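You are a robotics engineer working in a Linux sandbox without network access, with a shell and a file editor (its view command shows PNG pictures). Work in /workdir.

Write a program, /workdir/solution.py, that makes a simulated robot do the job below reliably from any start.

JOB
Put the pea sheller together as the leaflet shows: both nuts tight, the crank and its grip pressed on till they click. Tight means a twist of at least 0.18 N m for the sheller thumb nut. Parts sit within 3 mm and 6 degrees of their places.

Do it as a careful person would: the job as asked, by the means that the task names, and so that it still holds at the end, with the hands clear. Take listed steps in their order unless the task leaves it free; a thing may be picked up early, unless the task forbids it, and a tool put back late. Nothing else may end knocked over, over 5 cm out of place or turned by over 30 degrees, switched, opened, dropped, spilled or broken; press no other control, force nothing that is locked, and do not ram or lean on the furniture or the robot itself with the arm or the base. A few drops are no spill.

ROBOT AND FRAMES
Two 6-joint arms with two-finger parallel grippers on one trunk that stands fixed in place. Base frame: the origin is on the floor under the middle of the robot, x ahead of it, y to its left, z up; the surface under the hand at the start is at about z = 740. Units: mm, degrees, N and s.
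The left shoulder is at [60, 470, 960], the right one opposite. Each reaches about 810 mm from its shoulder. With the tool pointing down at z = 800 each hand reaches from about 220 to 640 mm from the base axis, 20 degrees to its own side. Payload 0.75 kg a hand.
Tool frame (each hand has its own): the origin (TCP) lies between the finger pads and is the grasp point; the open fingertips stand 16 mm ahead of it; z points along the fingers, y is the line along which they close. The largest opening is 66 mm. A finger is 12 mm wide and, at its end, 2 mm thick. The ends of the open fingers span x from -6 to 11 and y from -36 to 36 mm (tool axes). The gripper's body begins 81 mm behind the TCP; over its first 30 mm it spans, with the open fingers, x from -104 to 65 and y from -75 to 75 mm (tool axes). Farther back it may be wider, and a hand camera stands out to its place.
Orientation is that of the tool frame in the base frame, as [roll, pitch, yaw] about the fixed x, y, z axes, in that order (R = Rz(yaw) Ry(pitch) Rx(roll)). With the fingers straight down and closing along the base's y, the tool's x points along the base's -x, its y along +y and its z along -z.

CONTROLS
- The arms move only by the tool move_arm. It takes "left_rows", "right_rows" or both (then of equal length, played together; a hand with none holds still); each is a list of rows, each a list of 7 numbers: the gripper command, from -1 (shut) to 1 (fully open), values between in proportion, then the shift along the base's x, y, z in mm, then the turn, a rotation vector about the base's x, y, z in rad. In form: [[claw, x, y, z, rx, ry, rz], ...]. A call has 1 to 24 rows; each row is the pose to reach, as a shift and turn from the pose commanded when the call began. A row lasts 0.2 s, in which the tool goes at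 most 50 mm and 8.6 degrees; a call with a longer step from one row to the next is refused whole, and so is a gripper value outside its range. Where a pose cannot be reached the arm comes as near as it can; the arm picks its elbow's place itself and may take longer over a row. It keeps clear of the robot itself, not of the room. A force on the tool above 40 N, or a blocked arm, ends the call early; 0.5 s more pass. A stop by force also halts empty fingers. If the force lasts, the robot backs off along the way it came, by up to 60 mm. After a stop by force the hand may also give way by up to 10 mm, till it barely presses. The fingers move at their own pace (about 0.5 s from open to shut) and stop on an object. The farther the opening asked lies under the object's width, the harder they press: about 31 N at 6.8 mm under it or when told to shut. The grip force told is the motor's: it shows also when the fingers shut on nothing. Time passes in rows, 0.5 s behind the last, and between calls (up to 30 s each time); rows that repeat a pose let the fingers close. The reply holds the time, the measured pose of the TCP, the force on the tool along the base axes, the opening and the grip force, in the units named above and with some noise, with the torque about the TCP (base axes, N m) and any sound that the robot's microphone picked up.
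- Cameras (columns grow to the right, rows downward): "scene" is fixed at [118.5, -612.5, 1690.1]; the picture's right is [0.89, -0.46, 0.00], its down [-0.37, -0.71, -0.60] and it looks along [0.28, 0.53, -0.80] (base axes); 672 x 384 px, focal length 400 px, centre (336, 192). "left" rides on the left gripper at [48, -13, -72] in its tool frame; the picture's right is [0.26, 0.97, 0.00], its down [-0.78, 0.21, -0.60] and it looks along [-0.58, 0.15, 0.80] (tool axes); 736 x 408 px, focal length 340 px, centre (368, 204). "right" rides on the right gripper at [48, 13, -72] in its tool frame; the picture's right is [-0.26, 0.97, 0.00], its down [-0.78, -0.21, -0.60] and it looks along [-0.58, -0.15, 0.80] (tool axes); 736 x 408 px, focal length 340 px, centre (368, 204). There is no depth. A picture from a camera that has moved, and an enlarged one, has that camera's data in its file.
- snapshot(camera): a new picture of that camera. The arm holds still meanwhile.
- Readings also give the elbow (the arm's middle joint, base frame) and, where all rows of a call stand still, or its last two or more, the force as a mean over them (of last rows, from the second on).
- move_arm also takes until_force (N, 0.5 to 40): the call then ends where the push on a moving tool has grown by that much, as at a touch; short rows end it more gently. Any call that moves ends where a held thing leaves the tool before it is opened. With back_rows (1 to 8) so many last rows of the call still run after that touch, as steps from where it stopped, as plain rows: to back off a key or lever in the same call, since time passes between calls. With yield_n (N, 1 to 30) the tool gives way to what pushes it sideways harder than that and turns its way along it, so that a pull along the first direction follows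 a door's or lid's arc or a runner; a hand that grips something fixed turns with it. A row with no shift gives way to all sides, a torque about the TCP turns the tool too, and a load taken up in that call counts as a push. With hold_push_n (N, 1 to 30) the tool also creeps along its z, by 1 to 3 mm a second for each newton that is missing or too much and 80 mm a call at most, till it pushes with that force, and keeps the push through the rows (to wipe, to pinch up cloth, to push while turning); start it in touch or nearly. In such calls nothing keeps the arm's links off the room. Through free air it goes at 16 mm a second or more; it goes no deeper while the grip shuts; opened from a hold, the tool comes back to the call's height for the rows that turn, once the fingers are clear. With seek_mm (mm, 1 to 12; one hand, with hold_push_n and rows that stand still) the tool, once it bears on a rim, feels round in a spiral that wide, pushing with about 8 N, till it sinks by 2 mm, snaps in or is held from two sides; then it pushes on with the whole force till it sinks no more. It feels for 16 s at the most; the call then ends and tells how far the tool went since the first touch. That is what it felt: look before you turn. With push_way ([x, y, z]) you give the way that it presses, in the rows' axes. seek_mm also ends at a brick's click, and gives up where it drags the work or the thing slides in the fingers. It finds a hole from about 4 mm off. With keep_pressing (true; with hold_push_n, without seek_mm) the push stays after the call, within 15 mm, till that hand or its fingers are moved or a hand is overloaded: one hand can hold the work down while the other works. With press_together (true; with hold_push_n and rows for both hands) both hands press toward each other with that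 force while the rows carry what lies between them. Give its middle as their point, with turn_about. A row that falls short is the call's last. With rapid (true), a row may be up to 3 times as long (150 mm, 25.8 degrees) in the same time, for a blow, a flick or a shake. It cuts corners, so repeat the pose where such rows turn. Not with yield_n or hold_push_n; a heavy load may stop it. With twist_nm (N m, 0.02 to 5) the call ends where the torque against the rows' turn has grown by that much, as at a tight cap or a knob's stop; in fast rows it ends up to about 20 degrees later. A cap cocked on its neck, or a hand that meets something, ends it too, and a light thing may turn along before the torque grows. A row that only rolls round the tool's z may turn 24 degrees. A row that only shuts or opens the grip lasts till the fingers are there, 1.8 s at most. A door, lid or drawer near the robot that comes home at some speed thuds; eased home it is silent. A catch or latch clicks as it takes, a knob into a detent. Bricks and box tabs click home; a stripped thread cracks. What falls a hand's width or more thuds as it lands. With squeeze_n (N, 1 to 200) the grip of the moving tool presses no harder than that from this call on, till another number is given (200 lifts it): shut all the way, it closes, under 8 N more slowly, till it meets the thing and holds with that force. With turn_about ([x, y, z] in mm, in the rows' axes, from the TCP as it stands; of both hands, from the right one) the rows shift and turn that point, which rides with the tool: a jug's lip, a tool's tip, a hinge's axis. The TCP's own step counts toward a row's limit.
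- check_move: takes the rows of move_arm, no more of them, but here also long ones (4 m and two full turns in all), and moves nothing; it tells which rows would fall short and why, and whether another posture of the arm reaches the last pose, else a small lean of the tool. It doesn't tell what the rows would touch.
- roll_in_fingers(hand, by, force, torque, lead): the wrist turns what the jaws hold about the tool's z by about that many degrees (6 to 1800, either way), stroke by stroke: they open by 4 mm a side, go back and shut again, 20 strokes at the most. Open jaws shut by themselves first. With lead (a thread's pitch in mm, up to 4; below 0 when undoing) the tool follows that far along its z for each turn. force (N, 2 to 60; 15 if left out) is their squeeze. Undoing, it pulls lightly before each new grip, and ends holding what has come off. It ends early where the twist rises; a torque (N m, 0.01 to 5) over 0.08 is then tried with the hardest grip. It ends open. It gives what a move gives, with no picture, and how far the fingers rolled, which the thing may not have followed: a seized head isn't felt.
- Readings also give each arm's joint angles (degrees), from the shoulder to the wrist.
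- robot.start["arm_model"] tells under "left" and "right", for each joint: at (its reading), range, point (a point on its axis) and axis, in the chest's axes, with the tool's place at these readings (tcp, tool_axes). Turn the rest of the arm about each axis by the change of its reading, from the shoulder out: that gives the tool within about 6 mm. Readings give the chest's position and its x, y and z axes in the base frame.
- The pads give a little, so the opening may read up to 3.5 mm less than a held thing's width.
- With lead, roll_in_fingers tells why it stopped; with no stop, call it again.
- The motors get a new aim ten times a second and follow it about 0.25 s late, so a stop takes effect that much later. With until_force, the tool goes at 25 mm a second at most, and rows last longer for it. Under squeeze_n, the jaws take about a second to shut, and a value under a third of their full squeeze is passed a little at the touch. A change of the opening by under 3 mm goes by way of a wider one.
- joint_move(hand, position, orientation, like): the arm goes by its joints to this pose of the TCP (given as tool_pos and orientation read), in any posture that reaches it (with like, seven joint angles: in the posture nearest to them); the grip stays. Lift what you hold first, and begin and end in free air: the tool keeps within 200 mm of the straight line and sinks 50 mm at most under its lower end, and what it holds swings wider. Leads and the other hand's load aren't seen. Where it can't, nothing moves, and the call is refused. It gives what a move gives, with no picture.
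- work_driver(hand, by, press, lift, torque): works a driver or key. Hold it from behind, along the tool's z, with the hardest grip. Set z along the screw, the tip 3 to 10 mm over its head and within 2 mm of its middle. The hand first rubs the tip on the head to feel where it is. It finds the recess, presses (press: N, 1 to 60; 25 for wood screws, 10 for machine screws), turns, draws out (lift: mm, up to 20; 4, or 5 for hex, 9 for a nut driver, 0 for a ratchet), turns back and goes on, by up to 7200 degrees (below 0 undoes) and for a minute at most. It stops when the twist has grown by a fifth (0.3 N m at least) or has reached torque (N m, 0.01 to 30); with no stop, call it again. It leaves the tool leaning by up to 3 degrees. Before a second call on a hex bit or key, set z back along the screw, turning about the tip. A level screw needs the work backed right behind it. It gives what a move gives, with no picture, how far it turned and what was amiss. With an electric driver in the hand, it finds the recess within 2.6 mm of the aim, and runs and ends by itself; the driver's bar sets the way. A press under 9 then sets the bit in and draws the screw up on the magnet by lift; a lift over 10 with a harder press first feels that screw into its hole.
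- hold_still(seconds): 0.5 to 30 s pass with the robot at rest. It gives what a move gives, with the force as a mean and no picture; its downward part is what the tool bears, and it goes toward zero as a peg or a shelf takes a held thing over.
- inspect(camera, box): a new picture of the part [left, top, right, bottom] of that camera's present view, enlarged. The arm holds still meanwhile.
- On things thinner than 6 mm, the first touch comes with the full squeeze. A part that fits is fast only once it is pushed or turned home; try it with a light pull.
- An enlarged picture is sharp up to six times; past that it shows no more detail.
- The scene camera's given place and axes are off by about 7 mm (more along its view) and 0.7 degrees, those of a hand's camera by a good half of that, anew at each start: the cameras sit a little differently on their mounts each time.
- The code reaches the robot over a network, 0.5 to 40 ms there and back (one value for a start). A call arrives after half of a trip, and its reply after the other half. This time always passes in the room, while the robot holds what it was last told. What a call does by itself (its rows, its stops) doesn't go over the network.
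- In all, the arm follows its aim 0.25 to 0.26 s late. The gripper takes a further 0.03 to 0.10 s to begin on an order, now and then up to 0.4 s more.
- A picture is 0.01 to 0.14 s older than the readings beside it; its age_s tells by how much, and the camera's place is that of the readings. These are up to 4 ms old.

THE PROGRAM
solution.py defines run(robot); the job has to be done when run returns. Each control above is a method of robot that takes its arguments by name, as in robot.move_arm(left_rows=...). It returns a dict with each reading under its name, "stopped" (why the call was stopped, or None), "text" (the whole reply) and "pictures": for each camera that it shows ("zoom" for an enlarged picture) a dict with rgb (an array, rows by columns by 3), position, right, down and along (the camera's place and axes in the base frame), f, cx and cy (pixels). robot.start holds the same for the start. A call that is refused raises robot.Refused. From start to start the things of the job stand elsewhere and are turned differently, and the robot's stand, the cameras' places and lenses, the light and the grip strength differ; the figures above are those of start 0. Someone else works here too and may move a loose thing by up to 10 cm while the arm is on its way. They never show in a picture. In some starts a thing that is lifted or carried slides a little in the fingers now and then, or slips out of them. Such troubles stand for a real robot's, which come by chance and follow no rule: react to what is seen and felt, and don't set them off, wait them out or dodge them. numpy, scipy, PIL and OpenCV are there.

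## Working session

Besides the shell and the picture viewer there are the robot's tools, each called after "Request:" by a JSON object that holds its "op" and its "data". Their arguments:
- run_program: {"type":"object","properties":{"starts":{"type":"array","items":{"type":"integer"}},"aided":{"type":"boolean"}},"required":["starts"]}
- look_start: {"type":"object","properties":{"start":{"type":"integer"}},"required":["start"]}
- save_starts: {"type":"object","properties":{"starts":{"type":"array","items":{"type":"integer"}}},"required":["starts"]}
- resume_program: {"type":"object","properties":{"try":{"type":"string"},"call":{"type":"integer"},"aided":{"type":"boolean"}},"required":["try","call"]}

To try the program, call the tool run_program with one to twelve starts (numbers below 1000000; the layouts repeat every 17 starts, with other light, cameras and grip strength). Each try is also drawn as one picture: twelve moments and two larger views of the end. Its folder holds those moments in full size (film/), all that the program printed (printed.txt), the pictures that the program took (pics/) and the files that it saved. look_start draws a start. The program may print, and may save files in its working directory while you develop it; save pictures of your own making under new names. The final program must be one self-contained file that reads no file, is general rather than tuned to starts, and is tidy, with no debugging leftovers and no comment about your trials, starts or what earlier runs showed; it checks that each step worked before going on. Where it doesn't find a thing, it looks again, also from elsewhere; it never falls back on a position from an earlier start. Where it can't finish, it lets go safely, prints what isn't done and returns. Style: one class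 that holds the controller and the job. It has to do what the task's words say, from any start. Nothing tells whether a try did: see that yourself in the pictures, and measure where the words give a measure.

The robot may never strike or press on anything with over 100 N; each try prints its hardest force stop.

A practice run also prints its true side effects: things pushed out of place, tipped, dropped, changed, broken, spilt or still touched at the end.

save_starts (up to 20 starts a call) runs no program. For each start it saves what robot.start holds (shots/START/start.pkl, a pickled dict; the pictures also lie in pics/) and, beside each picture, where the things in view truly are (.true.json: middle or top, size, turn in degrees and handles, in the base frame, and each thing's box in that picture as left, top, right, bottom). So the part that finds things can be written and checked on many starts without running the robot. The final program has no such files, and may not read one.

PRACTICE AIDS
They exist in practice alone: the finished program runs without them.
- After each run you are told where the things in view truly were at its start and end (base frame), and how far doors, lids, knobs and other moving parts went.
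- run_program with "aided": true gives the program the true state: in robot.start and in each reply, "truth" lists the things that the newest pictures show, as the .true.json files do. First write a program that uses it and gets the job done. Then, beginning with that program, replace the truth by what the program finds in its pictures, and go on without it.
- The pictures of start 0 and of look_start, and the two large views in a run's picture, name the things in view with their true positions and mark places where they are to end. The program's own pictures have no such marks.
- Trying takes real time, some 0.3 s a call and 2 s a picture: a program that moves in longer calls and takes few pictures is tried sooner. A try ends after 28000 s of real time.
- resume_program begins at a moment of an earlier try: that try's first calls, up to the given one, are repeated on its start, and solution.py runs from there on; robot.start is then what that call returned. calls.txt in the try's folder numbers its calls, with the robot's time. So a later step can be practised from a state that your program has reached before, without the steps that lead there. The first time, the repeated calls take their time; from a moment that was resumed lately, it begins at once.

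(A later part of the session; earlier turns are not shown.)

```bash
cd /workdir && cat src/b_shapes.py; cat dev/dbg.py dev/full.py dev/res.py dev/off.py
```

```text
# ---------------------------------------------------------------- the things

def studs():
    return [piece for x in (-62, 62) for piece in lathe((x, 20, 0), Z, [(3, 140.2), (3, 162.5), (1.2, 165)])]


def frame_shape():
    pieces = box((-77.4, 77.4), (-101.6, 101.6), (0, 10.5), 0.3) + studs()
    for side in (-1, 1):
        x = (side * 62 - 5.8, side * 62 + 5.8)
        pieces += box(x, (-28.9, 28.9), (10.5, 59.2))
        for end in (-1, 1):
            pieces += box(x, (end * 11.15, end * 28.9), (59.2, 140.2))
            pieces += slab(x, [(end * 28.9, 39.5), (end * 52, 61.5), (end * 52, 69.4), (end * 28.9, 69.4)])
            pieces += lathe((side * 62, end * 42, 0), Z, [(2.9, 69.4), (2.9, 87.5), (1.2, 89.5)])
            pieces += box((side * 45.4, side * 48.9), (end * 36, end * 92.3), (10.5, 16.4), 0.5)
            pieces += box((-36, 36), (end * (64.1 + side * 31.7), end * (64.1 + side * 35.2)), (10.5, 16.4), 0.5)
    return Shape(pieces, 3.0)


def fork_shape():
    pieces = box((-6.7, 6.7), (-10.4, 10.4), (0, 8.7))
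    for side in (-1, 1):
        pieces += box((-6.7, 6.7), (side * 5.6, side * 10.4), (8.7, 48.8))
        pieces += box((side * 6.7, side * 10), (-15, 15), (0, 8.7))
        for end in (-1, 1):
            pieces += box((side * 6.7, side * 10), (end * 5.6, end * 15), (8.7, 48.8))
    return Shape(pieces, 1.5)


def block_shape():
    pieces = box((-6.7, 6.7), (-10.4, 10.4), (0, 13.7)) + lathe((0, 0, 0), Z, [(3.5, 13.7), (3.5, 22.6), (2.3, 24.1)])
    return Shape(pieces + box((-10, -6.7), (-15, 15), (0, 13.7)) + box((6.7, 10), (-15, 15), (0, 13.7)), 1.2)


def roller_shape(driven):
    pieces = lathe((0, 0, 0), Z, [(13.5, -36.2), (15, -34.7), (15, 34.7), (13.5, 36.2)])
    for side, end in ((-1, 76.2), (1, 82 if driven else 76.2)):
        pieces += lathe((0, 0, 0), side * Z, [(7.5, 36.2), (7.5, 51.5)])
        pieces += lathe((0, 0, 0), side * Z, [(5, 51.5), (5, end)])
    return Shape(pieces + (lathe((0, 0, 0), Z, [(3.9, 82), (3.9, 98.8), (2.5, 100.2)]) if driven else []))


def guide_shape():
    pieces = box((-25, 25), (-20, 20), (11.5, 14.5)) + box((-55, 55), (-3.9, 3.9), (0, 11.5))
    for side in (-1, 1):
        pieces += box((side * 22.2, side * 25), (-20, 20), (14.5, 28.5))
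        pieces += lathe((side * 62, 0, 0), Z, [(7.9, 0), (7.9, 11)])
        pieces += rim((side * 62, 0, 11), Z, 3.6) + rim((side * 62, 0, 0), Z, 3.6)
    return Shape(pieces)


def catcher_shape():
    pieces = box((-42.5, 42.5), (-29, 29), (0, 3.2))
    for side in (-1, 1):
        pieces += box((side * 39.7, side * 42.5), (-29, 29), (3.2, 29.3))
        pieces += box((-39.7, 39.7), (side * 26.2, side * 29), (3.2, 29.3))
    return Shape(pieces, 2.5)


def bridge_shape():
    pieces = box((-74, 74), (-26.1, 28.8), (0, 8)) + box((-29.5, 29.5), (-5.8, 5.8), (8, 23.5), 0.5)
    for x, z in itertools.product((-62, 62), (0, 8)):
        pieces += rim((x, 20, z), Z, 3.7, 1.5)
    return Shape(pieces, 2.5)


def crank_shape():
    pieces = lathe((0, 0, 0), Z, [(12, 0), (12, 21.3), (11, 22.3)]) + box((10, 44), (-6.7, 6.7), (0, 7.9))
    pieces += lathe((52, 0, 0), Z, [(10, 0), (10, 8.9)]) + lathe((52, 0, 0), Z, [(3.5, 8.9), (3.5, 27.4), (2.5, 28.4)])
    return Shape(pieces + rim((0, 0, 0), Z, 4.5), 1.5)


def grip_shape():
    pieces = lathe((0, 0, 0), Z, [(9.5, 0), (9.5, 22)]) + rim((0, 0, 0), Z, 4)
    return Shape(pieces + lathe((0, 0, 0), Z, [(9.5, 22), (11, 28.3), (10.9, 34.8), (6.9, 40)]), 1.2)


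def nut_shape():
    pieces = lathe((0, 0, 0), Z, [(7.3, 0), (7.3, 5.7)]) + lathe((0, 0, 0), Z, [(13.55, 5.7), (13.55, 16.3), (13.1, 17)])
    return Shape(pieces + rim((0, 0, 17), Z, 4.1) + rim((0, 0, 0), Z, 4.1), 1.2)


def spring_shape():
    pieces = lathe((0, 0, 0), Z, [(6.7, 0.3), (6.7, 17.5)])
    return Shape(pieces + rim((0, 0, 17.5), Z, 4) + rim((0, 0, 0.3), Z, 4), 1.0)


@functools.cache
def finger_shape(width):
    """The two fingers in the tool's axes."""
    pieces = []
    for side in (-1, 1):
        def cut(z, x0, x1):
            inner, outer = (side * (width / 2 - 0.34 + slope * (15 - z)) for slope in (0.0975, 0.408))
            return [(x0, inner, z), (x1, inner, z), (x1, outer + side * 0.05, z), (x0, outer + side * 0.05, z)]
        tip, front, rear = (loft(cut(15, -0.5, 9.8), cut(-2.4, -6.6, 13.5)),
                            loft(cut(-2.4, 3.3, 13.5), cut(-30, 8.9, 19.4)),
                            loft(cut(-2.4, -6.6, 3.3), cut(-30, -16.2, -6.3)))
        tip[0].lines, front[0].lines, rear[0].lines = tip[0].lines[:8], front[0].lines[:4], rear[0].lines[:4]
        root = loft(cut(-30, -16.2, 19.4), cut(-60, -26, 29))
        root[0].lines = []
        pieces += tip + front + rear + root
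    return Shape(pieces, 1.5)


@functools.cache
def hand_balls(width):
    """Points with radii that cover a gripper, in the tool's axes."""
    balls = []
    for back in (0, 3, 6.5, 10, 14, 18, 23, 28, 33, 39, 46, 54, 63, 74, 86):
        radius = max(0.0, (back - 25) * 0.08)
        rear, front = max(-0.5 - 0.35 * back, -26), min(9.8 + 0.27 * back, 29)
        inner, outer = (width / 2 + min(slope * back, most) for slope, most in ((0.09, 6), (0.41, 27)))
        for x in np.linspace(rear + radius, front - radius, 4 if back < 12 else 6):
            for y in np.linspace(inner + radius, outer + 0.3 - radius, 1 + (back > 1) + (back > 25)):
                balls += [(x, side * y, 15.5 - back, radius) for side in (-1, 1)]
    balls += [(x, y, -96, 15) for x in (-12, 12) for y in range(-64, 65, 16)]
    balls += [(x, y, z, 18) for x in (-45, -68, -90) for y in (-12, 12) for z in (-104, -128)]
    balls += [(x, 0, z, radius) for x, z, radius in ((56, -76, 24), (40, -100, 20), (0, -135, 42), (0, -190, 45))]
    return np.array(balls)


PAD = pose((3.5, 0, 10))
Pinch = collections.namedtuple("Pinch", "point axis width cost pads", defaults=(0.0, ((3.5, 0, 10), (3.5, 0, 12.5))))
Grasp = collections.namedtuple("Grasp", "tool width cost")


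class Kind:
    """A sort of part: its shape and paints, how it lies, and where the fingers may pinch it.

    It looks the same after a turn about its z by 360 / order degrees, and end for end if reversible.
    Ups are the directions in it that may point up when it lies; it is put down with the first one up.
    The tilt of a vague part can't be read from its edges, so that part is taken to lie flat."""

    def __init__(self, name, shape, paints, order, ups=(Z,), pinches=(), reversible=False, vague=False):
        self.name, self.shape, self.paints, self.ups = name, shape, paints.split(), ups
        self.order, self.reversible, self.vague = order, reversible, vague
        self.twins = np.array([spin(Z, a) @ pose(shape.centre) @ spin(X, flip) @ pose(-shape.centre)
                               for flip in (0, 180)[:1 + reversible] for a in np.arange(order) * 360 / order])
        self.pinches = [Pinch(*pinch) for pinch in pinches]
        shape.paint = self.paints[0]
        if pinches:
            shape.size_doubt = 0.05 if vague else 0.006

    def grasps(self):
        """The tool poses, in the part, from which nothing but the pads touches it."""
        result = []
        for pinch in self.pinches:
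            balls = hand_balls(pinch.width + 2)
            balls = np.vstack([balls - (0, 0, back, 0) for back in (0, 8, 20)])
            for degrees, side, pad in itertools.product(range(0, 360, 15), (1, -1), pinch.pads):
                way = turn(pinch.axis, degrees) @ (-Z if abs(pinch.axis[2]) < 0.5 else X)
                rotation = np.c_[np.cross(side * pinch.axis, way), side * pinch.axis, way]
                tool = pose(pinch.point - rotation @ pad, rotation)
                if (not any(np.abs(self.twins @ tool - grasp.tool).max((1, 2)).min() < 0.01 for grasp in result)
                        and (self.shape.distance(apply(tool, balls[:, :3])) - balls[:, 3]).min() > 0.3):
                    result.append(Grasp(tool, pinch.width, pinch.cost + pinch.pads.index(pad) ** 2))
        return result

    def attitudes(self, ups, step):
        """Rotations that turn those directions up, with headings about step degrees apart."""
        result = []
        for up in ups:
            span = 360 / self.order if abs(up[2]) > 0.999 else 180 if self.reversible and abs(up[2]) < 0.01 else 360
            result += [turn(Z, a) @ swing(up, Z) for a in np.linspace(0, span, max(1, int(span / step)), endpoint=False)]
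        return result

    def leanings(self, most, step):
        """Directions in the part, step degrees apart, that lie within most degrees of one of its ups."""
        directions = [turn(Z, a) @ turn(Y, polar) @ Z for polar in np.arange(0, 91 if self.reversible else 181, step)
                      for a in np.arange(0, 360 / self.order, step / max(np.sin(np.radians(polar)), 0.01))]
        ups = [twin[:3, :3] @ up for twin in self.twins for up in self.ups]
        return [d for d in directions if 1 < min(angle(d, up) for up in ups) <= most]


ROUND = 24
PINS = np.array(list(itertools.product((-62, 62), (-42, 42), (81,))), float)
FRAME = Kind("frame", frame_shape(), "blue", 2)
WHITE_CATCHER, YELLOW_CATCHER = (
    Kind(name, catcher_shape(), paint, 2, (Z, -Z, Y),
         [((0, 27.6, 20), Y, 2.8), ((41.1, 0, 20), X, 2.8, 0.5), ((0, 0, 12), Y, 58, 4)])
    for name, paint in (("white pea catcher", "grey"), ("yellow hull catcher", "gold")))
FORK = Kind("bearing fork", fork_shape(), "gold", 2, (Z, X, Y, -Z),
            [((0, 10.3, 40), X, 20), ((0, 10.3, 24), X, 20, 2), ((8, 0, 40), Y, 30, 2), ((8, 0, 26), Y, 30, 2.5)])
GREEN_ROLLER, CREAM_ROLLER = (
    Kind(name, roller_shape(driven), paints, ROUND, (X,),
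         [((0, 0, z), Y, 30, abs(z) / 12) for z in (0, -11, 11, -22, 22)], not driven)
    for name, paints, driven in (("green roller", "green grey", True), ("cream roller", "grey", False)))
ROLLERS = (GREEN_ROLLER, CREAM_ROLLER)
BLOCK = Kind("pressure block", block_shape(), "grey", 2, (Z, X, Y),
             [((0, 0, 10), X, 20), ((0, 7, 8), X, 20, 1.5), ((8, 0, 8), Y, 30, 3),
              *(((0, 0, 20.5), turn(Z, a) @ X, 7, 5, ((3.5, 0, 13.5),)) for a in (30, 60, 120, 150))])
SPRING = Kind("spring", spring_shape(), "grey", ROUND, (Z, X),
              [((0, 0, 11), Y, 13.4, 0, ((3.5, 0, 10), (3.5, 0, 12.5), (3.5, 0, 14)))], reversible=True, vague=True)
GUIDE = Kind("pod guide", guide_shape(), "grey", 2, (Z, -Z),
             [((0, 0, 21), X, 50), ((23.6, 0, 24), X, 2.8, 2), ((39, 0, 7), Y, 7.8, 3)])
BRIDGE = Kind("bridge", bridge_shape(), "blue", 1, (Z, -Z),
              [((0, 0, 16), Y, 12), ((18, 0, 16), Y, 12, 2), ((-18, 0, 16), Y, 12, 2), ((0, 1.35, 5), Y, 54.9, 5)])
NUT = Kind("thumb nut", nut_shape(), "gold", ROUND, (Z, X, -Z), [((0, 0, 11.3), Y, 26.6, 0, ((3.5, 0, 9.2), (3.5, 0, 11.5)))])
CRANK = Kind("crank", crank_shape(), "red grey", 1, (Z, Y, -Y, -Z),
             [((0, 0, 13), Y, 24), ((0, 0, 16), X, 24, 2), ((0, 0, 11.2), Z, 22.3, 3)])
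GRIP = Kind("crank grip", grip_shape(), "grey", ROUND, (Z, X, -Z), [((0, 0, 16), Y, 19), ((0, 0, 31), Y, 22, 2)])
KIT = [GREEN_ROLLER, CREAM_ROLLER, BRIDGE, WHITE_CATCHER, YELLOW_CATCHER, CRANK, GRIP, *2 * [GUIDE, FORK, BLOCK, NUT, SPRING]]

BOARD = Shape(box((-163, 163), (-138, 138), (0, 9)), 50)
BOARD_RIM = Shape(box((152.5, 160), (-135, 135), (9, 37)), 50)
CRADLES = Shape(box((-13, 13), (-68, -56), (-17, 3)) + box((-13, 13), (56, 68), (-17, 3)), 50)
LEAFLET = Shape(loft(*([(0, y, 0), (190, y, 0), (160, y, 290), (156, y, 290)] for y in (-212, 212))), 50)


class Seat:
    """A part's place on the frame.

    Coming along way, the part is lined up from lift mm off and meets the seat's mouth that far from its place.
    It stands proud by so many mm till it is screwed or pressed home."""

    def __init__(self, kind, position, mouth, lift=None, rotation=None, way=-Z, proud=0.0):
        self.kind, self.place, self.way = kind, pose(position, rotation), way
        self.mouth, self.lift, self.proud = mouth, lift or mouth + 15, proud
        self.thing, self.height, self.done = None, proud, False


def leaflet_steps():
    level = turn(Y, 90)
    return [[Seat(WHITE_CATCHER, (0, -64.1, 10.5), 6), Seat(YELLOW_CATCHER, (0, 64.1, 10.5), 6)],
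            [Seat(FORK, (x, 0, 59.2), 81) for x in (-62, 62)],
            [Seat(GREEN_ROLLER, (0, 0, 73), 40, 82, level)],
            [Seat(CREAM_ROLLER, (0, 0, 103), 10, 52, level)],
            [Seat(BLOCK, (x, 0, 108), 32.2) for x in (-62, 62)],
            [Seat(SPRING, (x, 0, 121.7), 10.4, 28) for x in (-62, 62)],
            [Seat(GUIDE, (0, y, 69.4), 20.1) for y in (-42, 42)],
            [Seat(BRIDGE, (0, 0, 140.2), 24.8)],
            [Seat(NUT, (x, 20, 148.2), 16.8, proud=6) for x in (-62, 62)],
            [Seat(CRANK, (82, 0, 73), 18.2, None, level, -X, 6)],
            [Seat(GRIP, (91, 0, 21), 19.5, None, level, -X, 6)]]


class Thing:
    """A part: where it is believed to be, how surely, and how well the last picture showed it.

    Merit tells how closely edges and outline agreed, support how much of the picture that explained."""

    def __init__(self, kind, place, covariance=None, view=None, merit=0.0, support=0.0):
        self.kind, self.shape = kind, kind.shape
        self.pose, self.covariance, self.view = place, covariance, view
        self.merit, self.support, self.sightings, self.seat = merit, support, 1, None

    @property
    def centre(self):
        return apply(self.pose, self.shape.centre)

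    @property
    def corners(self):
        return apply(self.pose, self.shape.corners)

    def square(self):
        """Turns the pose of a round part about its axis so that its y lies level."""
        if self.kind.order == ROUND and abs(self.pose[2, 2]) < 0.99:
            roll = spin(Z, heading(self.pose[2, :2]))
            self.pose, self.covariance = self.pose @ roll, adjoint(roll.T) @ self.covariance @ adjoint(roll.T).T

    def absorb(self, place, covariance):
        """Weighs in another estimate of the pose."""
        gain = self.covariance @ np.linalg.inv(self.covariance + covariance)
        self.pose = nudge(self.pose, gain @ offset(self.pose, place))
        self.covariance = self.covariance - gain @ self.covariance
import pickle, time, traceback, sys
np.set_printoptions(precision=1,suppress=True,linewidth=200)
OUT=open('o.txt','w')
TRUTHS=[]
class G: calls=0; job=None; truth=None
def log(*a): print(*[round(float(x),2) if isinstance(x,(float,np.floating)) else x for x in a],file=OUT,flush=True)
DEG=np.array([57.3,57.3,57.3,1,1,1])
class Counted:
    def __init__(s,r): s.r=r; s.start=r.start; s.Refused=r.Refused
    def __getattr__(s,n):
        f=getattr(s.r,n)
        def g(**k):
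            G.calls+=1; r=f(**k)
            if r.get('truth') and r.get('pictures'): G.truth=r['truth']; TRUTHS.append((G.calls,r['truth']))
            return r
        return g
def light(v): return dict(pic=dict(rgb=cv2.imencode('.jpg',v.rgb,[cv2.IMWRITE_JPEG_QUALITY,95,cv2.IMWRITE_JPEG_SAMPLING_FACTOR,cv2.IMWRITE_JPEG_SAMPLING_FACTOR_444])[1],f=v.f,cx=v.middle[0]+.5,cy=v.middle[1]+.5),camera=v.camera,tool=v.fingers[0][1],wood=v.wood)
MOVES=[]; SHOTS=[]
def wrap(name,after=None,before=None):
    f=getattr(PeaSheller,name)
    def g(self,*a,**k):
        x=before(self,*a,**k) if before else None
        r=f(self,*a,**k)
        if after: after(self,r,x,*a,**k)
        return r
    setattr(PeaSheller,name,g)
def now(j): return '[%d %.0fs]'%(G.calls,j.reply['t'])
def tilt(T): return round(angle(T[:3,2],Z),1)
def _f(j,r,x,arm,path,pace=1.0,free=True,**o): MOVES.append(dict(h=arm.name,q0=x[0],a0=x[1],sag=x[2],path=np.atleast_2d(path)[-2:],q1=arm.joints,a1=arm.aim.copy(),off=arm.offsets,free=free,load=arm.load.kind.name if arm.load else None,force=arm.force,t=j.reply['t'],call=G.calls))
wrap('follow',_f,lambda j,arm,*a,**k:(arm.joints,arm.aim.copy(),arm.sag.copy()))
def _l(j,v,x,arm,point=None,field=None):
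    fr=sys._getframe(2); by=[]
    while fr and len(by)<3:
        if fr.f_code.co_name not in ('g','close_up'): by.append(fr.f_code.co_name)
        fr=fr.f_back
    v.index=len(SHOTS); SHOTS.append(dict(light(v),h=arm.name,point=point,width=arm.width,t=j.reply['t'],call=G.calls,by=by,q=arm.told_joints,frame=j.frame,fits=[],hold=arm.hold,load=arm.load.kind.name if arm.load else None))
wrap('look',_l)
_fit=View.fit
NAMES={id(k.shape):k.name for k in KIT+[FRAME]}
def fit(self,shape,place,*a,**k):
    r=_fit(self,shape,place,*a,**k); G.fit=r; G.view=getattr(self,'index',None)
    if G.view is not None and G.view<len(SHOTS) and id(shape) in NAMES: SHOTS[G.view]['fits'].append((NAMES[id(shape)],place,r.pose,r.score,r.length))
    return r
View.fit=fit
def hook(name,fmt,before=None):
    if hasattr(PeaSheller,name): wrap(name,lambda j,r,x,*a,**k:log(now(j),name,*fmt(j,r,x,*a,**k)),before)
hook('prepare',lambda j,r,x,th,**k:(th.kind.name,r.arm.name,'at',th.centre,'moved',th.centre-x,'tilt',tilt(th.pose),'m',th.merit,'w',r.grasp.width,'way',r.grasp.tool[:3,2],'spot',None if r.spot is None else r.spot[:3,3],'v',len(SHOTS)-1),lambda j,th,**k:th.centre)
hook('pick',lambda j,r,x,th,p:('width',p.arm.width,'fit',G.fit.score,G.fit.length,th.centre-x,'hold-nom',offset(inv(p.arm.hold),inv(inv(p.tool)@G.pose0))*DEG),lambda j,th,p:(setattr(G,'pose0',th.pose),th.centre)[1])
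def _gd(j,arm,x):
    pad=pose((3.5,0,10)); return offset(pad,arm.hold@inv(x)@pad)*DEG
hook('gauge',lambda j,r,x,arm:(r.score,round(r.length),'d',_gd(j,arm,x),'w',arm.width,'v',len(SHOTS)-1),lambda j,arm:arm.hold)
wrap('sight_frame',lambda j,r,x,arm,*a,**k:log(now(j),'  sight',G.fit.score,round(G.fit.length),None if r is None else (offset(x,r)*DEG),'v',len(SHOTS)-1) if 'leaflet' in j.furniture else None,lambda j,*a,**k:j.frame)
if 0: hook('push',lambda j,r,x,arm,tool,way,most:('short',r,'err',(arm.tool-tool)[:3,3]@j.frame[:3,:3],offset(tool,arm.tool)[:3]*57.3,'F',arm.force,'calls',G.calls-x),lambda j,*a:G.calls)
wrap('settle',lambda j,r,x,arm,tool,spot=(0,0,10),*a,**k:log(now(j),'  settle',r,(apply(arm.tool,spot)-apply(tool,spot))@j.frame[:3,:3],offset(tool,arm.tool)[:3]*57.3,'n',G.calls-x) if arm.load or not r else None,lambda j,*a,**k:G.calls)
def true_of(j,seat):
    T=G.truth
    if not T: return ''
    T=T.get('things',T) if isinstance(T,dict) else T
    fr=[t for c,x in TRUTHS for t in (x.get('things',x) if isinstance(x,dict) else x) if t['name']=='sheller frame']
    if not fr: return ''
    fr=fr[-1]; F=pose(np.array(fr['centre'])-(0,0,82.5),turn(Z,fr['yaw']))
    want=apply(seat.place,seat.kind.shape.centre); key=seat.kind.name.split()
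    c=[(np.linalg.norm(apply(inv(F),t['centre'])-want),t) for t in T if all(k in t['name'] for k in key)]
    if not c: return 'none'
    t=min(c,key=lambda p:p[0])[1]
    return 'TRUE %s yaw %d tilt %d %s'%(apply(inv(F),t['centre'])-want,wrapped(t['yaw']-fr['yaw']),t['tilt'],{k:v for k,v in t.items() if k not in('name','centre','size','yaw','tilt','foot_top_z','box')} or '')
hook('misfit',lambda j,r,x,arm,seat:(seat.kind.name,r[0].score,round(r[0].length),r[1]*DEG,true_of(j,seat),'v',len(SHOTS)-1))
hook('tow',lambda j,r,x,fr,p:(len(p),'from',x[:3,3],heading(x[:3,0]),'goal',fr[-1][:3,3],heading(fr[-1][:3,0]),'got',j.frame[:3,3],heading(j.frame[:3,0])),lambda j,*a:j.frame)
def _c(j,r,x,control,**k):
    extra=[l for l in r['text'].split('\n') if not l.startswith(('left_','right_','chest','t:','truth')) and 'joints allow' not in l and 'stops so far' not in l and 'torque grew' not in l]
    if extra: log(now(j),'!!',control,str(extra)[:200])
wrap('call',_c)
def _r(j,s):
    log(now(j),'SETBACK',s,'v',len(SHOTS)-1,[f.name for f in traceback.extract_tb(s.__traceback__) if f.name not in('g',)]); G.press=None; mark(j,'setback')
wrap('recover',before=_r)
_route=PeaSheller.route
def route(j,arm,goal,*a,**k):
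    try: return _route(j,arm,goal,*a,**k)
    except Setback:
        log(now(j),'ROUTE',arm.name,list(arm.joints.round(2)),list(goal.round(2)),j.clearance(arm,[arm.joints,goal])); mark(j,'route'); raise
PeaSheller.route=route
wrap('install',before=lambda j,seat:mark(j,seat.kind.name))
wrap('site_frame',before=lambda j:(mark(j,'surveyed'),log('missing',[k.name for k in j.missing()])))
wrap('leave',before=lambda j:mark(j,'leave'))
hook('feed',lambda j,r,x,arm,tool,way,stages:(r,(arm.tool-tool)[:3,3]@j.frame[:3,:3],offset(tool,arm.tool)[:3]*57.3,'calls',G.calls-x),lambda j,*a:G.calls)
_roll=PeaSheller.roll
hook('roll',lambda j,r,x,arm,deg,*a,**k:(round(deg),r,'J6',arm.joints[5],'at',apply(inv(j.frame),arm.tool[:3,3]),'tilt',180-tilt(arm.tool),'F',arm.force,'M',j.reply[arm.name+'_moment'],'w',arm.width,j.reply[arm.name+'_finger_force']) if deg>0 else ('back',arm.joints[5],apply(inv(j.frame),arm.tool[:3,3])))
hook('sight_crank',lambda j,r,x,arm,seen:(r.score,r.length,'pin at',j.steps[10][0].place[:3,3],offset(seen@j.steps[9][0].place,r.pose)*DEG,'v',len(SHOTS)-1))
def _p(j,r,x,arm,path,pace=1.0,free=True,**o):
    if getattr(G,'press',None) is not None: log(now(j),'   pressing',(arm.tool-G.press)[:3,3]@j.frame[:3,:3],offset(G.press,arm.tool)[:3]*57.3,'F',arm.force@j.frame[:3,:3],'w',arm.width)
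wrap('follow',_p)
wrap('press_home',lambda j,*a:setattr(G,'press',None),lambda j,arm,seat,tool:setattr(G,'press',tool))
def dump(name,x): pickle.dump(x,open(name+".pkl","wb"))
SHAPES=dict(BOARD=BOARD,BOARD_RIM=BOARD_RIM,CRADLES=CRADLES,LEAFLET=LEAFLET)
def freeze(j):
    seats=[s for st in j.steps for s in st]
    th=[dict(name=t.kind.name,pose=t.pose,cov=t.covariance,merit=t.merit,support=t.support,sightings=t.sightings,seat=seats.index(t.seat) if t.seat else None,view=getattr(t.view,'index',None),pic=light(t.view) if t.view is not None and t.seat is None else None) for t in j.things]
    arms=[{k:(j.things.index(v) if k=='load' and v is not None else v) for k,v in vars(a).items()} for a in j.arms]
    furn={k:(next((n for n,x in SHAPES.items() if x is s),None) or [p.corners for p in s.solids],T) for k,(s,T) in j.furniture.items()}
    rest={k:v for k,v in vars(j).items() if k not in('robot','arms','things','furniture','steps','reply','mishaps')}
    return dict(places=[s.place for s in seats],done=[s.done for s in seats],things=th,arms=arms,furn=furn,rest=rest,calls=G.calls,t=j.reply['t'],start={k:(v if k!='pictures' else {n:dict(p,rgb=cv2.imencode('.png',p['rgb'])[1]) for n,p in v.items() if n!='scene'}) for k,v in j.robot.start.items() if k!='truth'} if G.first else None)
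def unshot(s):
    p=dict(s['pic']); p['rgb']=cv2.imdecode(p['rgb'],1); v=View(p,s['camera'],s['wood']); v.fingers=[(finger_shape(round(s.get('width',66),1)),s['tool'])]; return v
def thaw(robot,st,start):
    reply=robot.start; robot.start=dict(start,pictures={n:dict(p,rgb=cv2.imdecode(p['rgb'],1)) for n,p in start['pictures'].items()})
    j=PeaSheller(robot); vars(j).update(st['rest']); K={k.name:k for k in KIT}; seats=[s for x in j.steps for s in x]
    for t in st['things']:
        th=Thing(K[t['name']],t['pose'],t['cov'],unshot(t['pic']) if t['pic'] else None,t['merit'],t['support']); th.sightings=t['sightings']; j.things.append(th)
        if t['seat'] is not None: th.seat=seats[t['seat']]; th.seat.thing=th
    for a,d in zip(j.arms,st['arms']):
        vars(a).update(d); a.told_joints=d['told_joints']; a.load=None if d['load'] is None else j.things[d['load']]
    j.furniture={k:(SHAPES[s] if isinstance(s,str) else Shape([Piece(c,[(c[0],c[1])]) for c in s],100),T) for k,(s,T) in st['furn'].items()}
    j.furniture['stand']=PeaSheller(robot).furniture['stand']; j.mishaps=[]
    for s,p in zip(seats,st.get('places',())): s.place=p
    for s,d in zip(seats,st.get('done',[s.thing is not None for s in seats])): s.done=d
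    j.reply=dict(reply,t=st['t']); G.calls=st['calls']; return j
G.first=True; STATES={}
def mark(j,name):
    st=freeze(j)
    if G.first: STATES['start']=st['start']; G.first=False
    STATES[G.calls]=dict(st,name=name,start=None); log('=====',now(j),name,'cpu %.0f wall %.0f'%(time.process_time()-G.c0,time.time()-G.t0))
def begin(robot,resume=None):
    G.t0,G.c0=time.time(),time.process_time(); robot=Counted(robot)
    if resume:
        S=pickle.load(open('/workdir/runs/%s/states.pkl'%resume[0],'rb')); G.job=thaw(robot,S[resume[1]],S['start']); STATES['start']=S['start']; G.first=False
    else: G.job=PeaSheller(robot)
    return G.job
def finish(j):
    mark(j,'end'); dump('shots',SHOTS); dump('moves',MOVES); dump('states',STATES); dump('truths',TRUTHS)
hook('hook_in',lambda j,r,x,arm,place:(r,'roller at',apply(inv(j.frame),(arm.tool@arm.hold)[:3,3]),'axis',(j.frame[:3,:3].T@(arm.tool@arm.hold)[:3,2])*57.3,'F',arm.force@j.frame[:3,:3]))
hook('withdraw',lambda j,r,x,arm,seat:('calls',G.calls-x),lambda j,*a:G.calls)
def run(robot):
    j=begin(robot)
    try: j.work()
    except Exception: log(traceback.format_exc()); print('CRASH')
    finish(j)
import glob
def find_state(robot):
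    for d in sorted(glob.glob('/workdir/runs/*_start*'),reverse=True):
        try: S=pickle.load(open(d+'/states.pkl','rb'))
        except Exception: continue
        for k,s in S.items():
            if k!='start' and abs(s['t']-robot.start['t'])<float(globals().get('DT',0.06)) and all(np.abs(a['told_joints']-np.delete(robot.start[a['name']+'_joint angles'],2)*a['signs']).max()<0.5 for a in s['arms']): return d.split('/')[-1],k
def run(robot):
    R=find_state(robot); log(R,robot.start['t']); j=begin(robot,R)
    try:
        for seat in [s for s in itertools.chain(*j.steps) if not s.done][:COUNT]: j.install(seat)
    except Exception: log(traceback.format_exc())
    finish(j)
COUNT=2; DT=30
exec(open('/workdir/dev/vis.py').read())
_d=open('/workdir/dev/dbg.py').read()
class G: calls=0; first=False
SHAPES=dict(BOARD=BOARD,BOARD_RIM=BOARD_RIM,CRADLES=CRADLES,LEAFLET=LEAFLET)
exec(_d[_d.index('def unshot'):_d.index('G.first=True; STATES')])
class R0: start={'t':0}
def state(run,call=None):
    S=load('/workdir/runs/'+run,'states')
    if call is None: print({k:v['name'] for k,v in S.items() if k!='start'}); call=max(k for k in S if k!='start')
    return thaw(R0(),S[call],S['start'])
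def tilt(T): return round(angle(T[:3,2],Z),1)
```

```bash
cd /workdir && grep -v "   sight" runs/034_start83/o.txt | awk '/===== .*bridge/{f=1} f' | cut -c1-220 | head -70; echo; grep -E "tow|surveyed" runs/034_start83/o.txt | cut -c1-250
```

```text
===== [606 818s] bridge cpu 209 wall 1664
[610 829s] prepare bridge right at [ 464.1 -373.4  749.5] moved [-1.4 -7.5 -6.3] tilt 3.2 m 0.83 w 12 way [-0.7  0.  -0.7] spot None v 209
[621 839s]   settle False [1.6 2.4 3.2] [-0.   0.  -0.2] n 5
[622 841s] SETBACK the fingers met something on the way to the bridge v 210 ['install', 'fit_part', 'pick']
===== [622 841s] setback cpu 211 wall 1684
[630 855s] prepare bridge right at [ 464.5 -378.4  755.9] moved [ 1.4 -6.4  5.1] tilt 3.7 m 0.8 w 12 way [-0.7  0.  -0.7] spot None v 212
[639 864s] pick width 11.5 fit 0.55 401.25 [-1.   1.5 -1.2] hold-nom [-0.   0.5 -0.  -0.9 -0.  -0.2]
[640 864s] gauge 0.71 250 d [ 1.   1.3 -0.5  2.3  0.   1.9] w 11.5 v 214
[643 870s] gauge 0.7 248 d [ 0.1 -0.4 -0.2  0.3  0.  -0. ] w 11.5 v 216
[650 877s]   settle True [ 0.   0.8 -0.7] [0.2 0.  0.1] n 6
[655 893s] feed False [-0.8 -0.7 22.3] [ 0.1 -0.2 -0.3] calls 5
[660 898s] withdraw calls 5
[662 898s] gauge 0.71 248 d [ 0.9 -0.1 -0.6 -0.2  0.  -0.3] w 11.5 v 218
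[669 906s]   settle True [ 0.5 -0.9 -0.4] [0.1 0.1 0.1] n 6
[674 922s] feed False [-1.5  0.9 22.9] [ 0.3 -0.4 -0.2] calls 5
[678 929s] withdraw calls 4
[680 929s] gauge 0.71 248 d [-0.   0.3 -0.1 -0.1  0.1 -0.1] w 11.5 v 220
[687 936s]   settle False [ 0.7 -0.  -5.6] [0.1 0.4 0.3] n 6
[692 951s] feed False [-1.1  0.6 22.8] [ 0.1 -0.8 -0.3] calls 5
[696 957s] withdraw calls 4
[698 957s] gauge 0.7 248 d [-0.1  0.3 -0.  -0.1  0.1 -0.1] w 11.5 v 222
[705 964s]   settle False [ 1.3 -0.2 -3. ] [-0.2  0.7  0.5] n 6
[710 981s] feed False [-1.4  0.3 23.1] [ 0.1 -0.7 -0.4] calls 5
[715 986s] withdraw calls 5
[715 986s] withdraw calls 0
[715 986s] SETBACK the bridge won't go into its seat v 222 ['install', 'fit_part', 'mount', 'insert']
===== [715 986s] setback cpu 218 wall 2033
[716 986s] gauge 0.7 249 d [-0.1  0.2  0.1 -0.1  0.   0. ] w 11.5 v 223
[717 986s] gauge 0.7 248 d [ 0.  -0.  -0.  -0.1  0.   0.1] w 11.5 v 224
[718 991s] !! move_arm ['stopped in row 8 (right hand): the arm was blocked; the commanded pose is now the measured one']
[719 991s] gauge 0.69 248 d [-0.1  0.1  0.1 -0.1 -0.   0.1] w 11.5 v 225
[724 1000s] !! move_arm ['heard: thud, thud']
===== [1177 1435s] leave cpu 339 wall 2815
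===== [1178 1440s] end cpu 339 wall 2820

===== [129 153s] surveyed cpu 85 wall 518
```

```bash
cd /workdir && grep -v "   sight" runs/034_start70/o.txt | awk '/===== .*white/{f=1} f' | cut -c1-220 | head -24; echo; grep -h -E "misfit (white|yellow)" runs/03[014]_start*/o.txt | cut -c1-150 | head -90
```

```text
===== [272 349s] white pea catcher cpu 134 wall 919
[276 357s] prepare white pea catcher right at [ 343.8 -305.2  764.3] moved [-1.8 -1.9  0.6] tilt 1.8 m 0.83 w 2.8 way [ 0.  0. -1.] spot None v 163
[287 367s] pick width 1.9 fit 0.71 685.0 [ 0.8  0.4 -0.3] hold-nom [-0.  -0.1  0.  -0.2  0.   0.6]
[288 367s] gauge 0.63 465 d [-0.1 -0.1  0.2 -0.4  0.2  1.1] w 1.9 v 165
[292 380s] gauge 0.69 475 d [-0.3  0.2  0.1  0.1  0.   0.2] w 1.9 v 167
[298 385s]   settle True [ 0.3  0.6 -0.9] [-0.   0.1  0. ] n 5
[303 397s] feed True [-0.6  0.3  3.3] [ 0.2 -0.3  0.1] calls 5
[309 401s] misfit white pea catcher 0.49 590 [-0.2 -0.1  0.1  0.3 -0.6  0.9]  v 169
===== [309 401s] yellow hull catcher cpu 144 wall 989
[312 406s] prepare yellow hull catcher right at [ 469.1 -250.1  763.7] moved [-1.5  0.9  0.1] tilt 0.2 m 0.84 w 2.8 way [-0.3  0.  -1. ] spot None v 170
[320 414s] pick width 2.2 fit 0.64 577.5 [ 0.1  0.6 -0.1] hold-nom [ 0.   0.4  0.   0.3  0.  -0.6]
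[321 414s] gauge 0.52 428 d [ 0.1  1.  -0.4  1.2  0.3  0.8] w 2.2 v 172
[324 422s] gauge 0.73 410 d [-0.1 -2.4  0.6  3.6 -0.2  2.9] w 2.2 v 174
[331 429s]   settle False [-0.8  1.   5.1] [-0.   0.  -0.1] n 6
[338 450s] feed True [1.5 0.5 3.1] [-0.1  0.1 -0. ] calls 7
[344 455s] misfit yellow hull catcher 0.65 612 [-0.5 -0.1  0.  -0.4 -1.   1. ]  v 176
===== [344 455s] bearing fork cpu 150 wall 1060
[348 462s] prepare bearing fork left at [401.1 105.6 764.3] moved [-0.5 -1.7  1.4] tilt 0.3 m 0.83 w 30 way [-0.5  0.  -0.9] spot [443.9 194.8 748.9] v 177
[356 476s] pick width 29.1 fit 0.75 405.0 [-0.2  0.8 -0.3] hold-nom [-0.   0.2 -0.   0.3  0.   0.3]
[357 476s] gauge 0.8 252 d [ 0.1 -0.2 -0.4  0.2  0.2 -0.3] w 29.1 v 179
[359 479s] gauge 0.82 254 d [ 0.  -0.   0.   0.  -0.1 -0. ] w 29.1 v 180
[360 480s]   settle True [ 0.1  1.1 -0.5] [ 0.  -0.1 -0. ] n 0
[367 489s] prepare bearing fork left at [444.  195.5 773.3] moved [0.  0.4 0.8] tilt 0.4 m 0.83 w 20 way [ 0.  0. -1.] spot None v 181
[374 498s] pick width 19.2 fit 0.75 595.5 [ 0.   0.4 -0.7] hold-nom [-0.  -0.1  0.   0.7 -0.  -0.3]

[227 296s] misfit white pea catcher 0.51 552 [ 0.4  2.1  0.  -0.9 -0.8  2.4]  v 109
[253 328s] misfit yellow hull catcher 0.65 515 [ 0.1 -1.3  0.5  2.3 -1.   5.8]  v 116
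[256 330s] misfit yellow hull catcher 0.65 530 [ 0.2  1.6  0.7 -0.2 -0.1  2.2]  v 118
[336 440s] misfit white pea catcher 0.65 535 [ 1.  -0.  -0.  -0.   0.3  0.1]  v 196
[414 550s] misfit yellow hull catcher 0.69 372 [-0.2 -2.2 -0.3 -0.2  1.2  1.6]  v 211
[296 342s] misfit white pea catcher 0.62 540 [-0.3  1.9  0.  -0.2 -1.3  2.1]  v 169
[413 517s] misfit yellow hull catcher 0.82 585 [ 0.2  0.1 -0.4 -0.2 -0.3  0.9]  v 201
[279 387s] misfit white pea catcher 0.53 650 [ 0.8  1.6 -0.1 -0.   1.3  1.4]  v 134
[345 494s] misfit yellow hull catcher 0.8 522 [-0.4  0.2 -0.1 -0.3  1.1  0.1]  v 147
[269 324s] misfit white pea catcher 0.69 560 [ 0.3  0.2  0.2 -1.1  0.4  0.8]  v 153
[372 466s] misfit yellow hull catcher 0.61 498 [ 0.9  1.7  0.1 -2.9 -1.2  9.9]  v 180
[375 470s] misfit yellow hull catcher 0.56 540 [-1.1 -0.5  0.   0.3  0.8 -0.7]  v 182
[288 381s] misfit white pea catcher 0.65 602 [-0.  -0.7 -0.1 -0.1 -1.3  0.4]  v 159
[319 420s] misfit yellow hull catcher 0.76 562 [-0.2 -0.1  0.4  0.8 -0.2  1. ]  v 166
[197 213s] misfit white pea catcher 0.66 580 [1.  0.4 0.1 1.2 0.3 3.9]  v 146
[340 446s] misfit yellow hull catcher 0.48 560 [ 3.8 -2.1 -0.2  0.3  0.6  2.3]  v 177
[343 447s] misfit yellow hull catcher 0.57 435 [ 5.7  0.4 -0.   1.1  2.5 -3.8]  v 179
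[346 450s] misfit yellow hull catcher 0.72 640 [ 0.2  0.5 -0.   0.6  1.   2.5]  v 181
[235 294s] misfit white pea catcher 0.76 575 [ 0.4  0.1 -0.1 -0.5 -0.2 -0.2]  v 119
[263 331s] misfit yellow hull catcher 0.74 585 [-0.8 -0.1 -0.1 -0.3 -1.1  0.9]  v 126
[258 281s] misfit white pea catcher 0.72 450 [-0.2 -0.4 -0.1  1.2  0.   1.3]  v 156
[313 362s] misfit yellow hull catcher 0.63 532 [ 0.4  2.3 -0.2  0.3  0.1  3.4]  v 167
[161 188s] misfit white pea catcher 0.63 460 [ 0.5  1.9  0.1 -0.1  0.6  1.1]  v 89
[190 230s] misfit yellow hull catcher 0.62 570 [ 0.9 -2.6  0.1  0.2  0.6  2.1]  v 96
[334 425s] misfit white pea catcher 0.61 660 [ 0.7 -0.3  0.1 -0.4  0.9  1.3]  v 188
[365 462s] misfit yellow hull catcher 0.62 620 [-0.1  0.3  0.3 -1.1  0.1  0.7]  v 195
[280 371s] misfit white pea catcher 0.56 615 [-1.6  0.2  0.3 -0.3 -1.6  1.3]  v 150
[331 450s] misfit yellow hull catcher 0.75 555 [-0.2  0.2 -0.  -0.   0.8  0.2]  v 161
[308 380s] misfit white pea catcher 0.54 470 [ 0.9  2.2 -0.3 -0.   1.   1.9]  v 143
[367 464s] misfit yellow hull catcher 0.72 422 [-0.   0.2  0.   0.3  0.7  2. ]  v 154
[222 276s] misfit white pea catcher 0.76 628 [0.4 0.2 0.4 0.2 0.4 0.4]  v 115
[275 355s] misfit yellow hull catcher 0.78 560 [ 0.1  0.1 -0.4 -0.6  0.2  0.4]  v 126
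[273 366s] misfit white pea catcher 0.63 572 [ 0.1 -2.6 -0.8  1.1 -0.   1.2]  v 123
[329 449s] misfit yellow hull catcher 0.77 535 [-0.4  0.1 -0.3  0.2  0.3  0.4]  v 134
[405 480s] misfit white pea catcher 0.42 488 [ 0.7  0.8  0.1 -0.8 -0.2  2.3]  v 220
[436 517s] misfit yellow hull catcher 0.57 452 [-1.8 -0.9  0.2  1.9 -1.8  7. ]  v 227
[439 520s] misfit yellow hull catcher 0.56 552 [-0.5 -2.3 -0.4  0.8  0.6  0.4]  v 229
[197 287s] misfit white pea catcher 0.5 448 [ 1.1  2.3  0.6 -2.5  1.   3.8]  v 101
[200 290s] misfit white pea catcher 0.7 545 [-0.7  0.4  0.1 -0.1 -1.2  0.5]  v 103
[227 323s] misfit yellow hull catcher 0.73 528 [-0.8  0.2  0.1  1.6 -1.6  1.1]  v 110
[288 350s] misfit white pea catcher 0.66 520 [ 0.4 -0.   0.  -1.1  0.7  2.3]  v 163
[318 384s] misfit yellow hull catcher 0.66 475 [ 0.2 -0.  -0.  -1.   0.1  1.2]  v 170
[344 388s] misfit white pea catcher 0.71 510 [ 0.5  0.   0.1 -0.4  0.4 -0. ]  v 206
[437 526s] misfit yellow hull catcher 0.69 522 [-0.5 -1.7 -0.6  0.4  0.   1.7]  v 227
[282 309s] misfit white pea catcher 0.68 452 [-0.5  0.1  0.1 -0.9 -1.4  2.3]  v 172
[341 381s] misfit yellow hull catcher 0.83 182 [-0.2  0.8 -0.4 -0.4 -0.6  1.4]  v 189
[346 451s] misfit white pea catcher 0.67 592 [ 0.6 -1.  -0.1  0.1 -1.1 -0.2]  v 183
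[401 530s] misfit yellow hull catcher 0.56 660 [ 1.3 -0.8 -0.2 -1.8 -0.3  8.5]  v 195
[404 533s] misfit yellow hull catcher 0.48 722 [ 0.3 -0.1  0.3 -0.4  0.5 -0.4]  v 197
[463 545s] misfit white pea catcher 0.79 448 [ 0.2 -0.4 -0.1  0.3 -0.8  0.1]  v 289
[491 585s] misfit yellow hull catcher 0.86 662 [ 0.   0.3 -0.   0.2 -0.5  0.5]  v 296
[199 216s] misfit white pea catcher 0.73 565 [0.7 0.2 0.1 1.4 0.4 1.7]  v 136
[240 278s] misfit yellow hull catcher 0.51 658 [-0.2 -2.6  1.3  1.6  0.4  0.2]  v 144
[250 284s] misfit white pea catcher 0.65 480 [-0.2 -0.4  0.1  1.2 -1.2  1.3]  v 152
[302 353s] misfit yellow hull catcher 0.68 640 [-1.  -1.9  0.   0.3  0.4  0.6]  v 163
[372 547s] misfit white pea catcher 0.63 540 [ 0.6  0.1 -0.1  0.3 -0.6  0.2]  v 198
[446 662s] misfit yellow hull catcher 0.76 545 [-0.2  0.2  0.2 -0.9  1.   0.6]  v 213
[273 396s] misfit white pea catcher 0.55 480 [ 0.6 -3.  -0.   0.2  0.9 -0.7]  v 129
[301 433s] misfit yellow hull catcher 0.69 385 [ 0.1 -0.  -0.1 -0.2  0.2  0.7]  v 136
[180 222s] misfit white pea catcher 0.71 478 [-0.2  1.8 -0.2 -0.3 -0.1  1. ]  v 107
[208 264s] misfit yellow hull catcher 0.61 608 [ 0.6  2.9 -0.3 -0.7  1.2  0.5]  v 114
[309 401s] misfit white pea catcher 0.49 590 [-0.2 -0.1  0.1  0.3 -0.6  0.9]  v 169
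[344 455s] misfit yellow hull catcher 0.65 612 [-0.5 -0.1  0.  -0.4 -1.   1. ]  v 176
[228 308s] misfit white pea catcher 0.61 565 [ 0.5 -1.7 -0.8  1.2 -0.4 -0.3]  v 120
[283 393s] misfit yellow hull catcher 0.76 515 [0.2 0.1 0.  0.3 1.1 0.1]  v 131
[230 331s] misfit white pea catcher 0.74 518 [-0.   0.2 -0.2 -1.7 -0.4  1.4]  v 113
[262 368s] misfit yellow hull catcher 0.6 418 [ 0.7  2.1  0.2 -0.7  0.7  1.1]  v 120
[382 518s] misfit white pea catcher 0.57 525 [ 0.7 -0.2 -0.  -0.1  1.   1.2]  v 208
[474 666s] misfit yellow hull catcher 0.74 582 [-0.2  0.  -0.5 -0.   0.3  0.6]  v 227
[234 284s] misfit white pea catcher 0.64 562 [ 0.1 -0.3 -0.2 -0.1 -1.2  1.6]  v 135
[260 320s] misfit yellow hull catcher 0.8 510 [-0.   0.1 -0.1  0.9 -0.4  1.4]  v 142
[248 374s] misfit white pea catcher 0.81 770 [-0.1  0.3 -0.1  0.   0.3  0.9]  v 117
[300 449s] misfit yellow hull catcher 0.76 555 [-0.3  0.3 -0.1  0.4  1.3 -0.1]  v 128
[391 509s] misfit white pea catcher 0.56 515 [ 0.5  2.  -0.4 -0.2  1.3  1.6]  v 202
[440 585s] misfit yellow hull catcher 0.84 588 [ 0.1 -0.1  0.4  0.1 -0.2  0.7]  v 213
[386 480s] misfit white pea catcher 0.34 590 [-5.8 -2.7 -1.2 -0.1 -4.5  4.1]  v 219
[389 485s] misfit white pea catcher 0.72 675 [ 0.3 -0.6 -0.2  0.8 -1.9  1.4]  v 221
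[422 545s] misfit yellow hull catcher 0.54 665 [ 0.2  1.4 -0.8  0.2  0.5  0.2]  v 228
[162 214s] misfit white pea catcher 0.76 532 [-0.5  0.2  0.  -0.2  0.4  0.6]  v 106
[230 333s] misfit yellow hull catcher 0.73 558 [-0.4  0.1  0.2 -0.8  1.6  0.2]  v 122
```

```bash
cd /workdir && for d in runs/03[014]_start*; do echo -n "$(basename $d): "; awk '/===== .*white/{f=1} /===== .*fork/{f=0} f' $d/o.txt | grep " feed " | sed -E 's/.*feed (True|False) (\[[^]]*\]).*calls ([0-9]+)/\1\2c\3/' | tr '\n' ' '; echo; done; ls runs/034_start70 runs/034_start70/film; cat dev/sh.py; cat runs/034_start70/printed.txt | head
```

```text
030_start42: True[-1.   0.   1.7]c2 True[-1.7  0.5  1.4]c2 
030_start43: True[ 0.4  0.3 -0.5]c1 True[-0.7  1.   2. ]c2 
030_start44: True[-1.3 -0.9  0.8]c2 False[ 0.9 -0.7  3.6]c5 False[ 0.4 -0.2  3.2]c5 False[ 0.  -0.1  2.7]c5 True[ 2.1 -0.6  1.5]c2 
030_start45: True[-0.6  0.9  0.7]c2 False[4.7 1.5 5.6]c5 True[-0.1  0.2 -0.2]c1 
030_start47: True[-0.5  0.5  0.4]c1 True[0.4 1.6 0.3]c2 
030_start48: True[-1.2 -1.   0.8]c2 True[ 0.8 -0.4  1.1]c2 
030_start49: True[1.5 0.9 2.2]c2 False[1.5 1.8 3. ]c5 False[0.2 0.7 3. ]c5 False[0.1 0.9 2.9]c5 False[ 1.  -0.5  2.6]c5 False[0.5 0.2 2.4]c5 True[0.3 1.7 2. ]c2 
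030_start50: True[-0.1  0.  -0.3]c1 True[-0.4 -0.1  0.3]c2 
030_start51: True[ 0.7 -1.1  0.6]c2 True[-1.3 -1.5  0.3]c2 
030_start52: True[-1.   0.2  0.6]c2 True[0.9 1.1 1.2]c2 
030_start53: True[-0.   0.1  1. ]c2 True[ 0.4 -0.8  0.4]c1 
030_start63: True[ 0.8 -0.5  1.5]c2 True[0.6 0.8 0.7]c2 
031_start54: True[-1.1  0.9  1.6]c2 True[ 0.6 -0.   2. ]c2 
031_start55: True[ 0.6 -0.6  0. ]c1 True[-0.7 -0.1  0.3]c1 
031_start56: True[ 0.3 -0.1  1.1]c2 True[ 0.6 -0.1  0.4]c1 
031_start57: True[-0.3  0.   1.8]c2 True[-0.3  0.6  0.3]c2 
031_start58: True[ 0.5 -0.6  1.2]c2 True[ 1.2 -0.1  0. ]c2 
031_start59: True[-1.1  0.6  0.3]c2 True[-0.2 -0.3  0.3]c1 
031_start60: True[ 0.1  0.4 -0.1]c1 True[0.3 0.6 1.1]c2 
031_start61: True[-1.3 -1.2  1.4]c2 True[0.3 0.1 1.3]c2 
031_start64: True[ 0.2 -0.   0.1]c1 True[0.2 1.2 0.9]c2 
031_start65: True[0.1 1.4 0.1]c1 True[ 1.  -0.4  0.9]c2 
031_start66: True[1.1 0.7 1. ]c2 True[0.8 1.3 1.2]c2 
031_start68: True[ 0.6 -1.   0.8]c2 True[ 0.2 -0.   0.4]c1 
034_start62: True[ 1.  -0.3 -0.1]c1 True[0.9 0.6 0.5]c2 
034_start67: True[-0.9  0.4  0.5]c2 True[ 0.9 -0.5  0.3]c1 
034_start69: True[-0.9  0.8  0.5]c2 True[1.1 1.5 1.9]c2 
034_start70: True[-0.6  0.3  3.3]c5 True[1.5 0.5 3.1]c7 
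034_start72: True[ 1.5 -0.6 -1.2]c1 True[1.2 1.1 3.1]c5 
034_start76: True[1.4 0.6 0.3]c1 True[-1.   0.1 -0.1]c1 
034_start77: True[-0.   1.1  0.1]c1 True[ 0.4 -0.2  1.2]c2 
034_start78: True[-1.  -0.8  1.5]c2 True[ 1.  -1.   1.7]c2 
034_start80: True[-0.4  0.   1.9]c2 True[1.3 1.  1.3]c2 
034_start81: True[-0.1  1.   0.3]c1 True[-1.4 -0.3  0.2]c1 
034_start82: True[-1.3 -0.6  3.2]c5 True[ 2.5 -0.6  3.2]c7 
034_start83: True[ 2.7  1.1 -0.2]c2 True[ 0.1 -0.3 -0.8]c1 
runs/034_start70:
calls.txt
film
film.png
moves.pkl
o.txt
pics
printed.txt
shots.pkl
solution.py
states.pkl
truths.pkl

runs/034_start70/film:
00_0s.png
01_54s.png
02_97s.png
03_157s.png
04_228s.png
05_359s.png
06_496s.png
07_725s.png
08_847s.png
09_1048s.png
10_1226s.png
11_1488s.png
# usage: sh.py run idx... ; draws last fit (red) and its start (green)
exec(open('/workdir/dev/vis.py').read())
KINDS['frame']=FRAME
ims=[]; args=sys.argv[1:]; sc=float(os.environ.get('SC',0.6)); nc=int(os.environ.get('NC',3))
for a in args:
    if not a.lstrip('-').isdigit(): S=load('runs/'+a,'shots'); continue
    s=S[int(a)]; v=shot(s); items=[]; txt='%s %s'%(a,s['by'][0])
    if s['fits'] and not os.environ.get('RAW'):
        n,p0,p1,score,l=max(s['fits'],key=lambda f:f[3]); items=[(KINDS[n].shape,p1)]; txt+=' %s %.2f'%(n,score)
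    ims.append(draw(v,items,sc=sc,txt=txt))
sheet(ims,nc)
setback: the pressure block has moved
The pea sheller is put together.
```

```bash
cd /workdir && SC=1 NC=2 python3 dev/sh.py 034_start70 168 169 175 176
```

```text
(no output)
```

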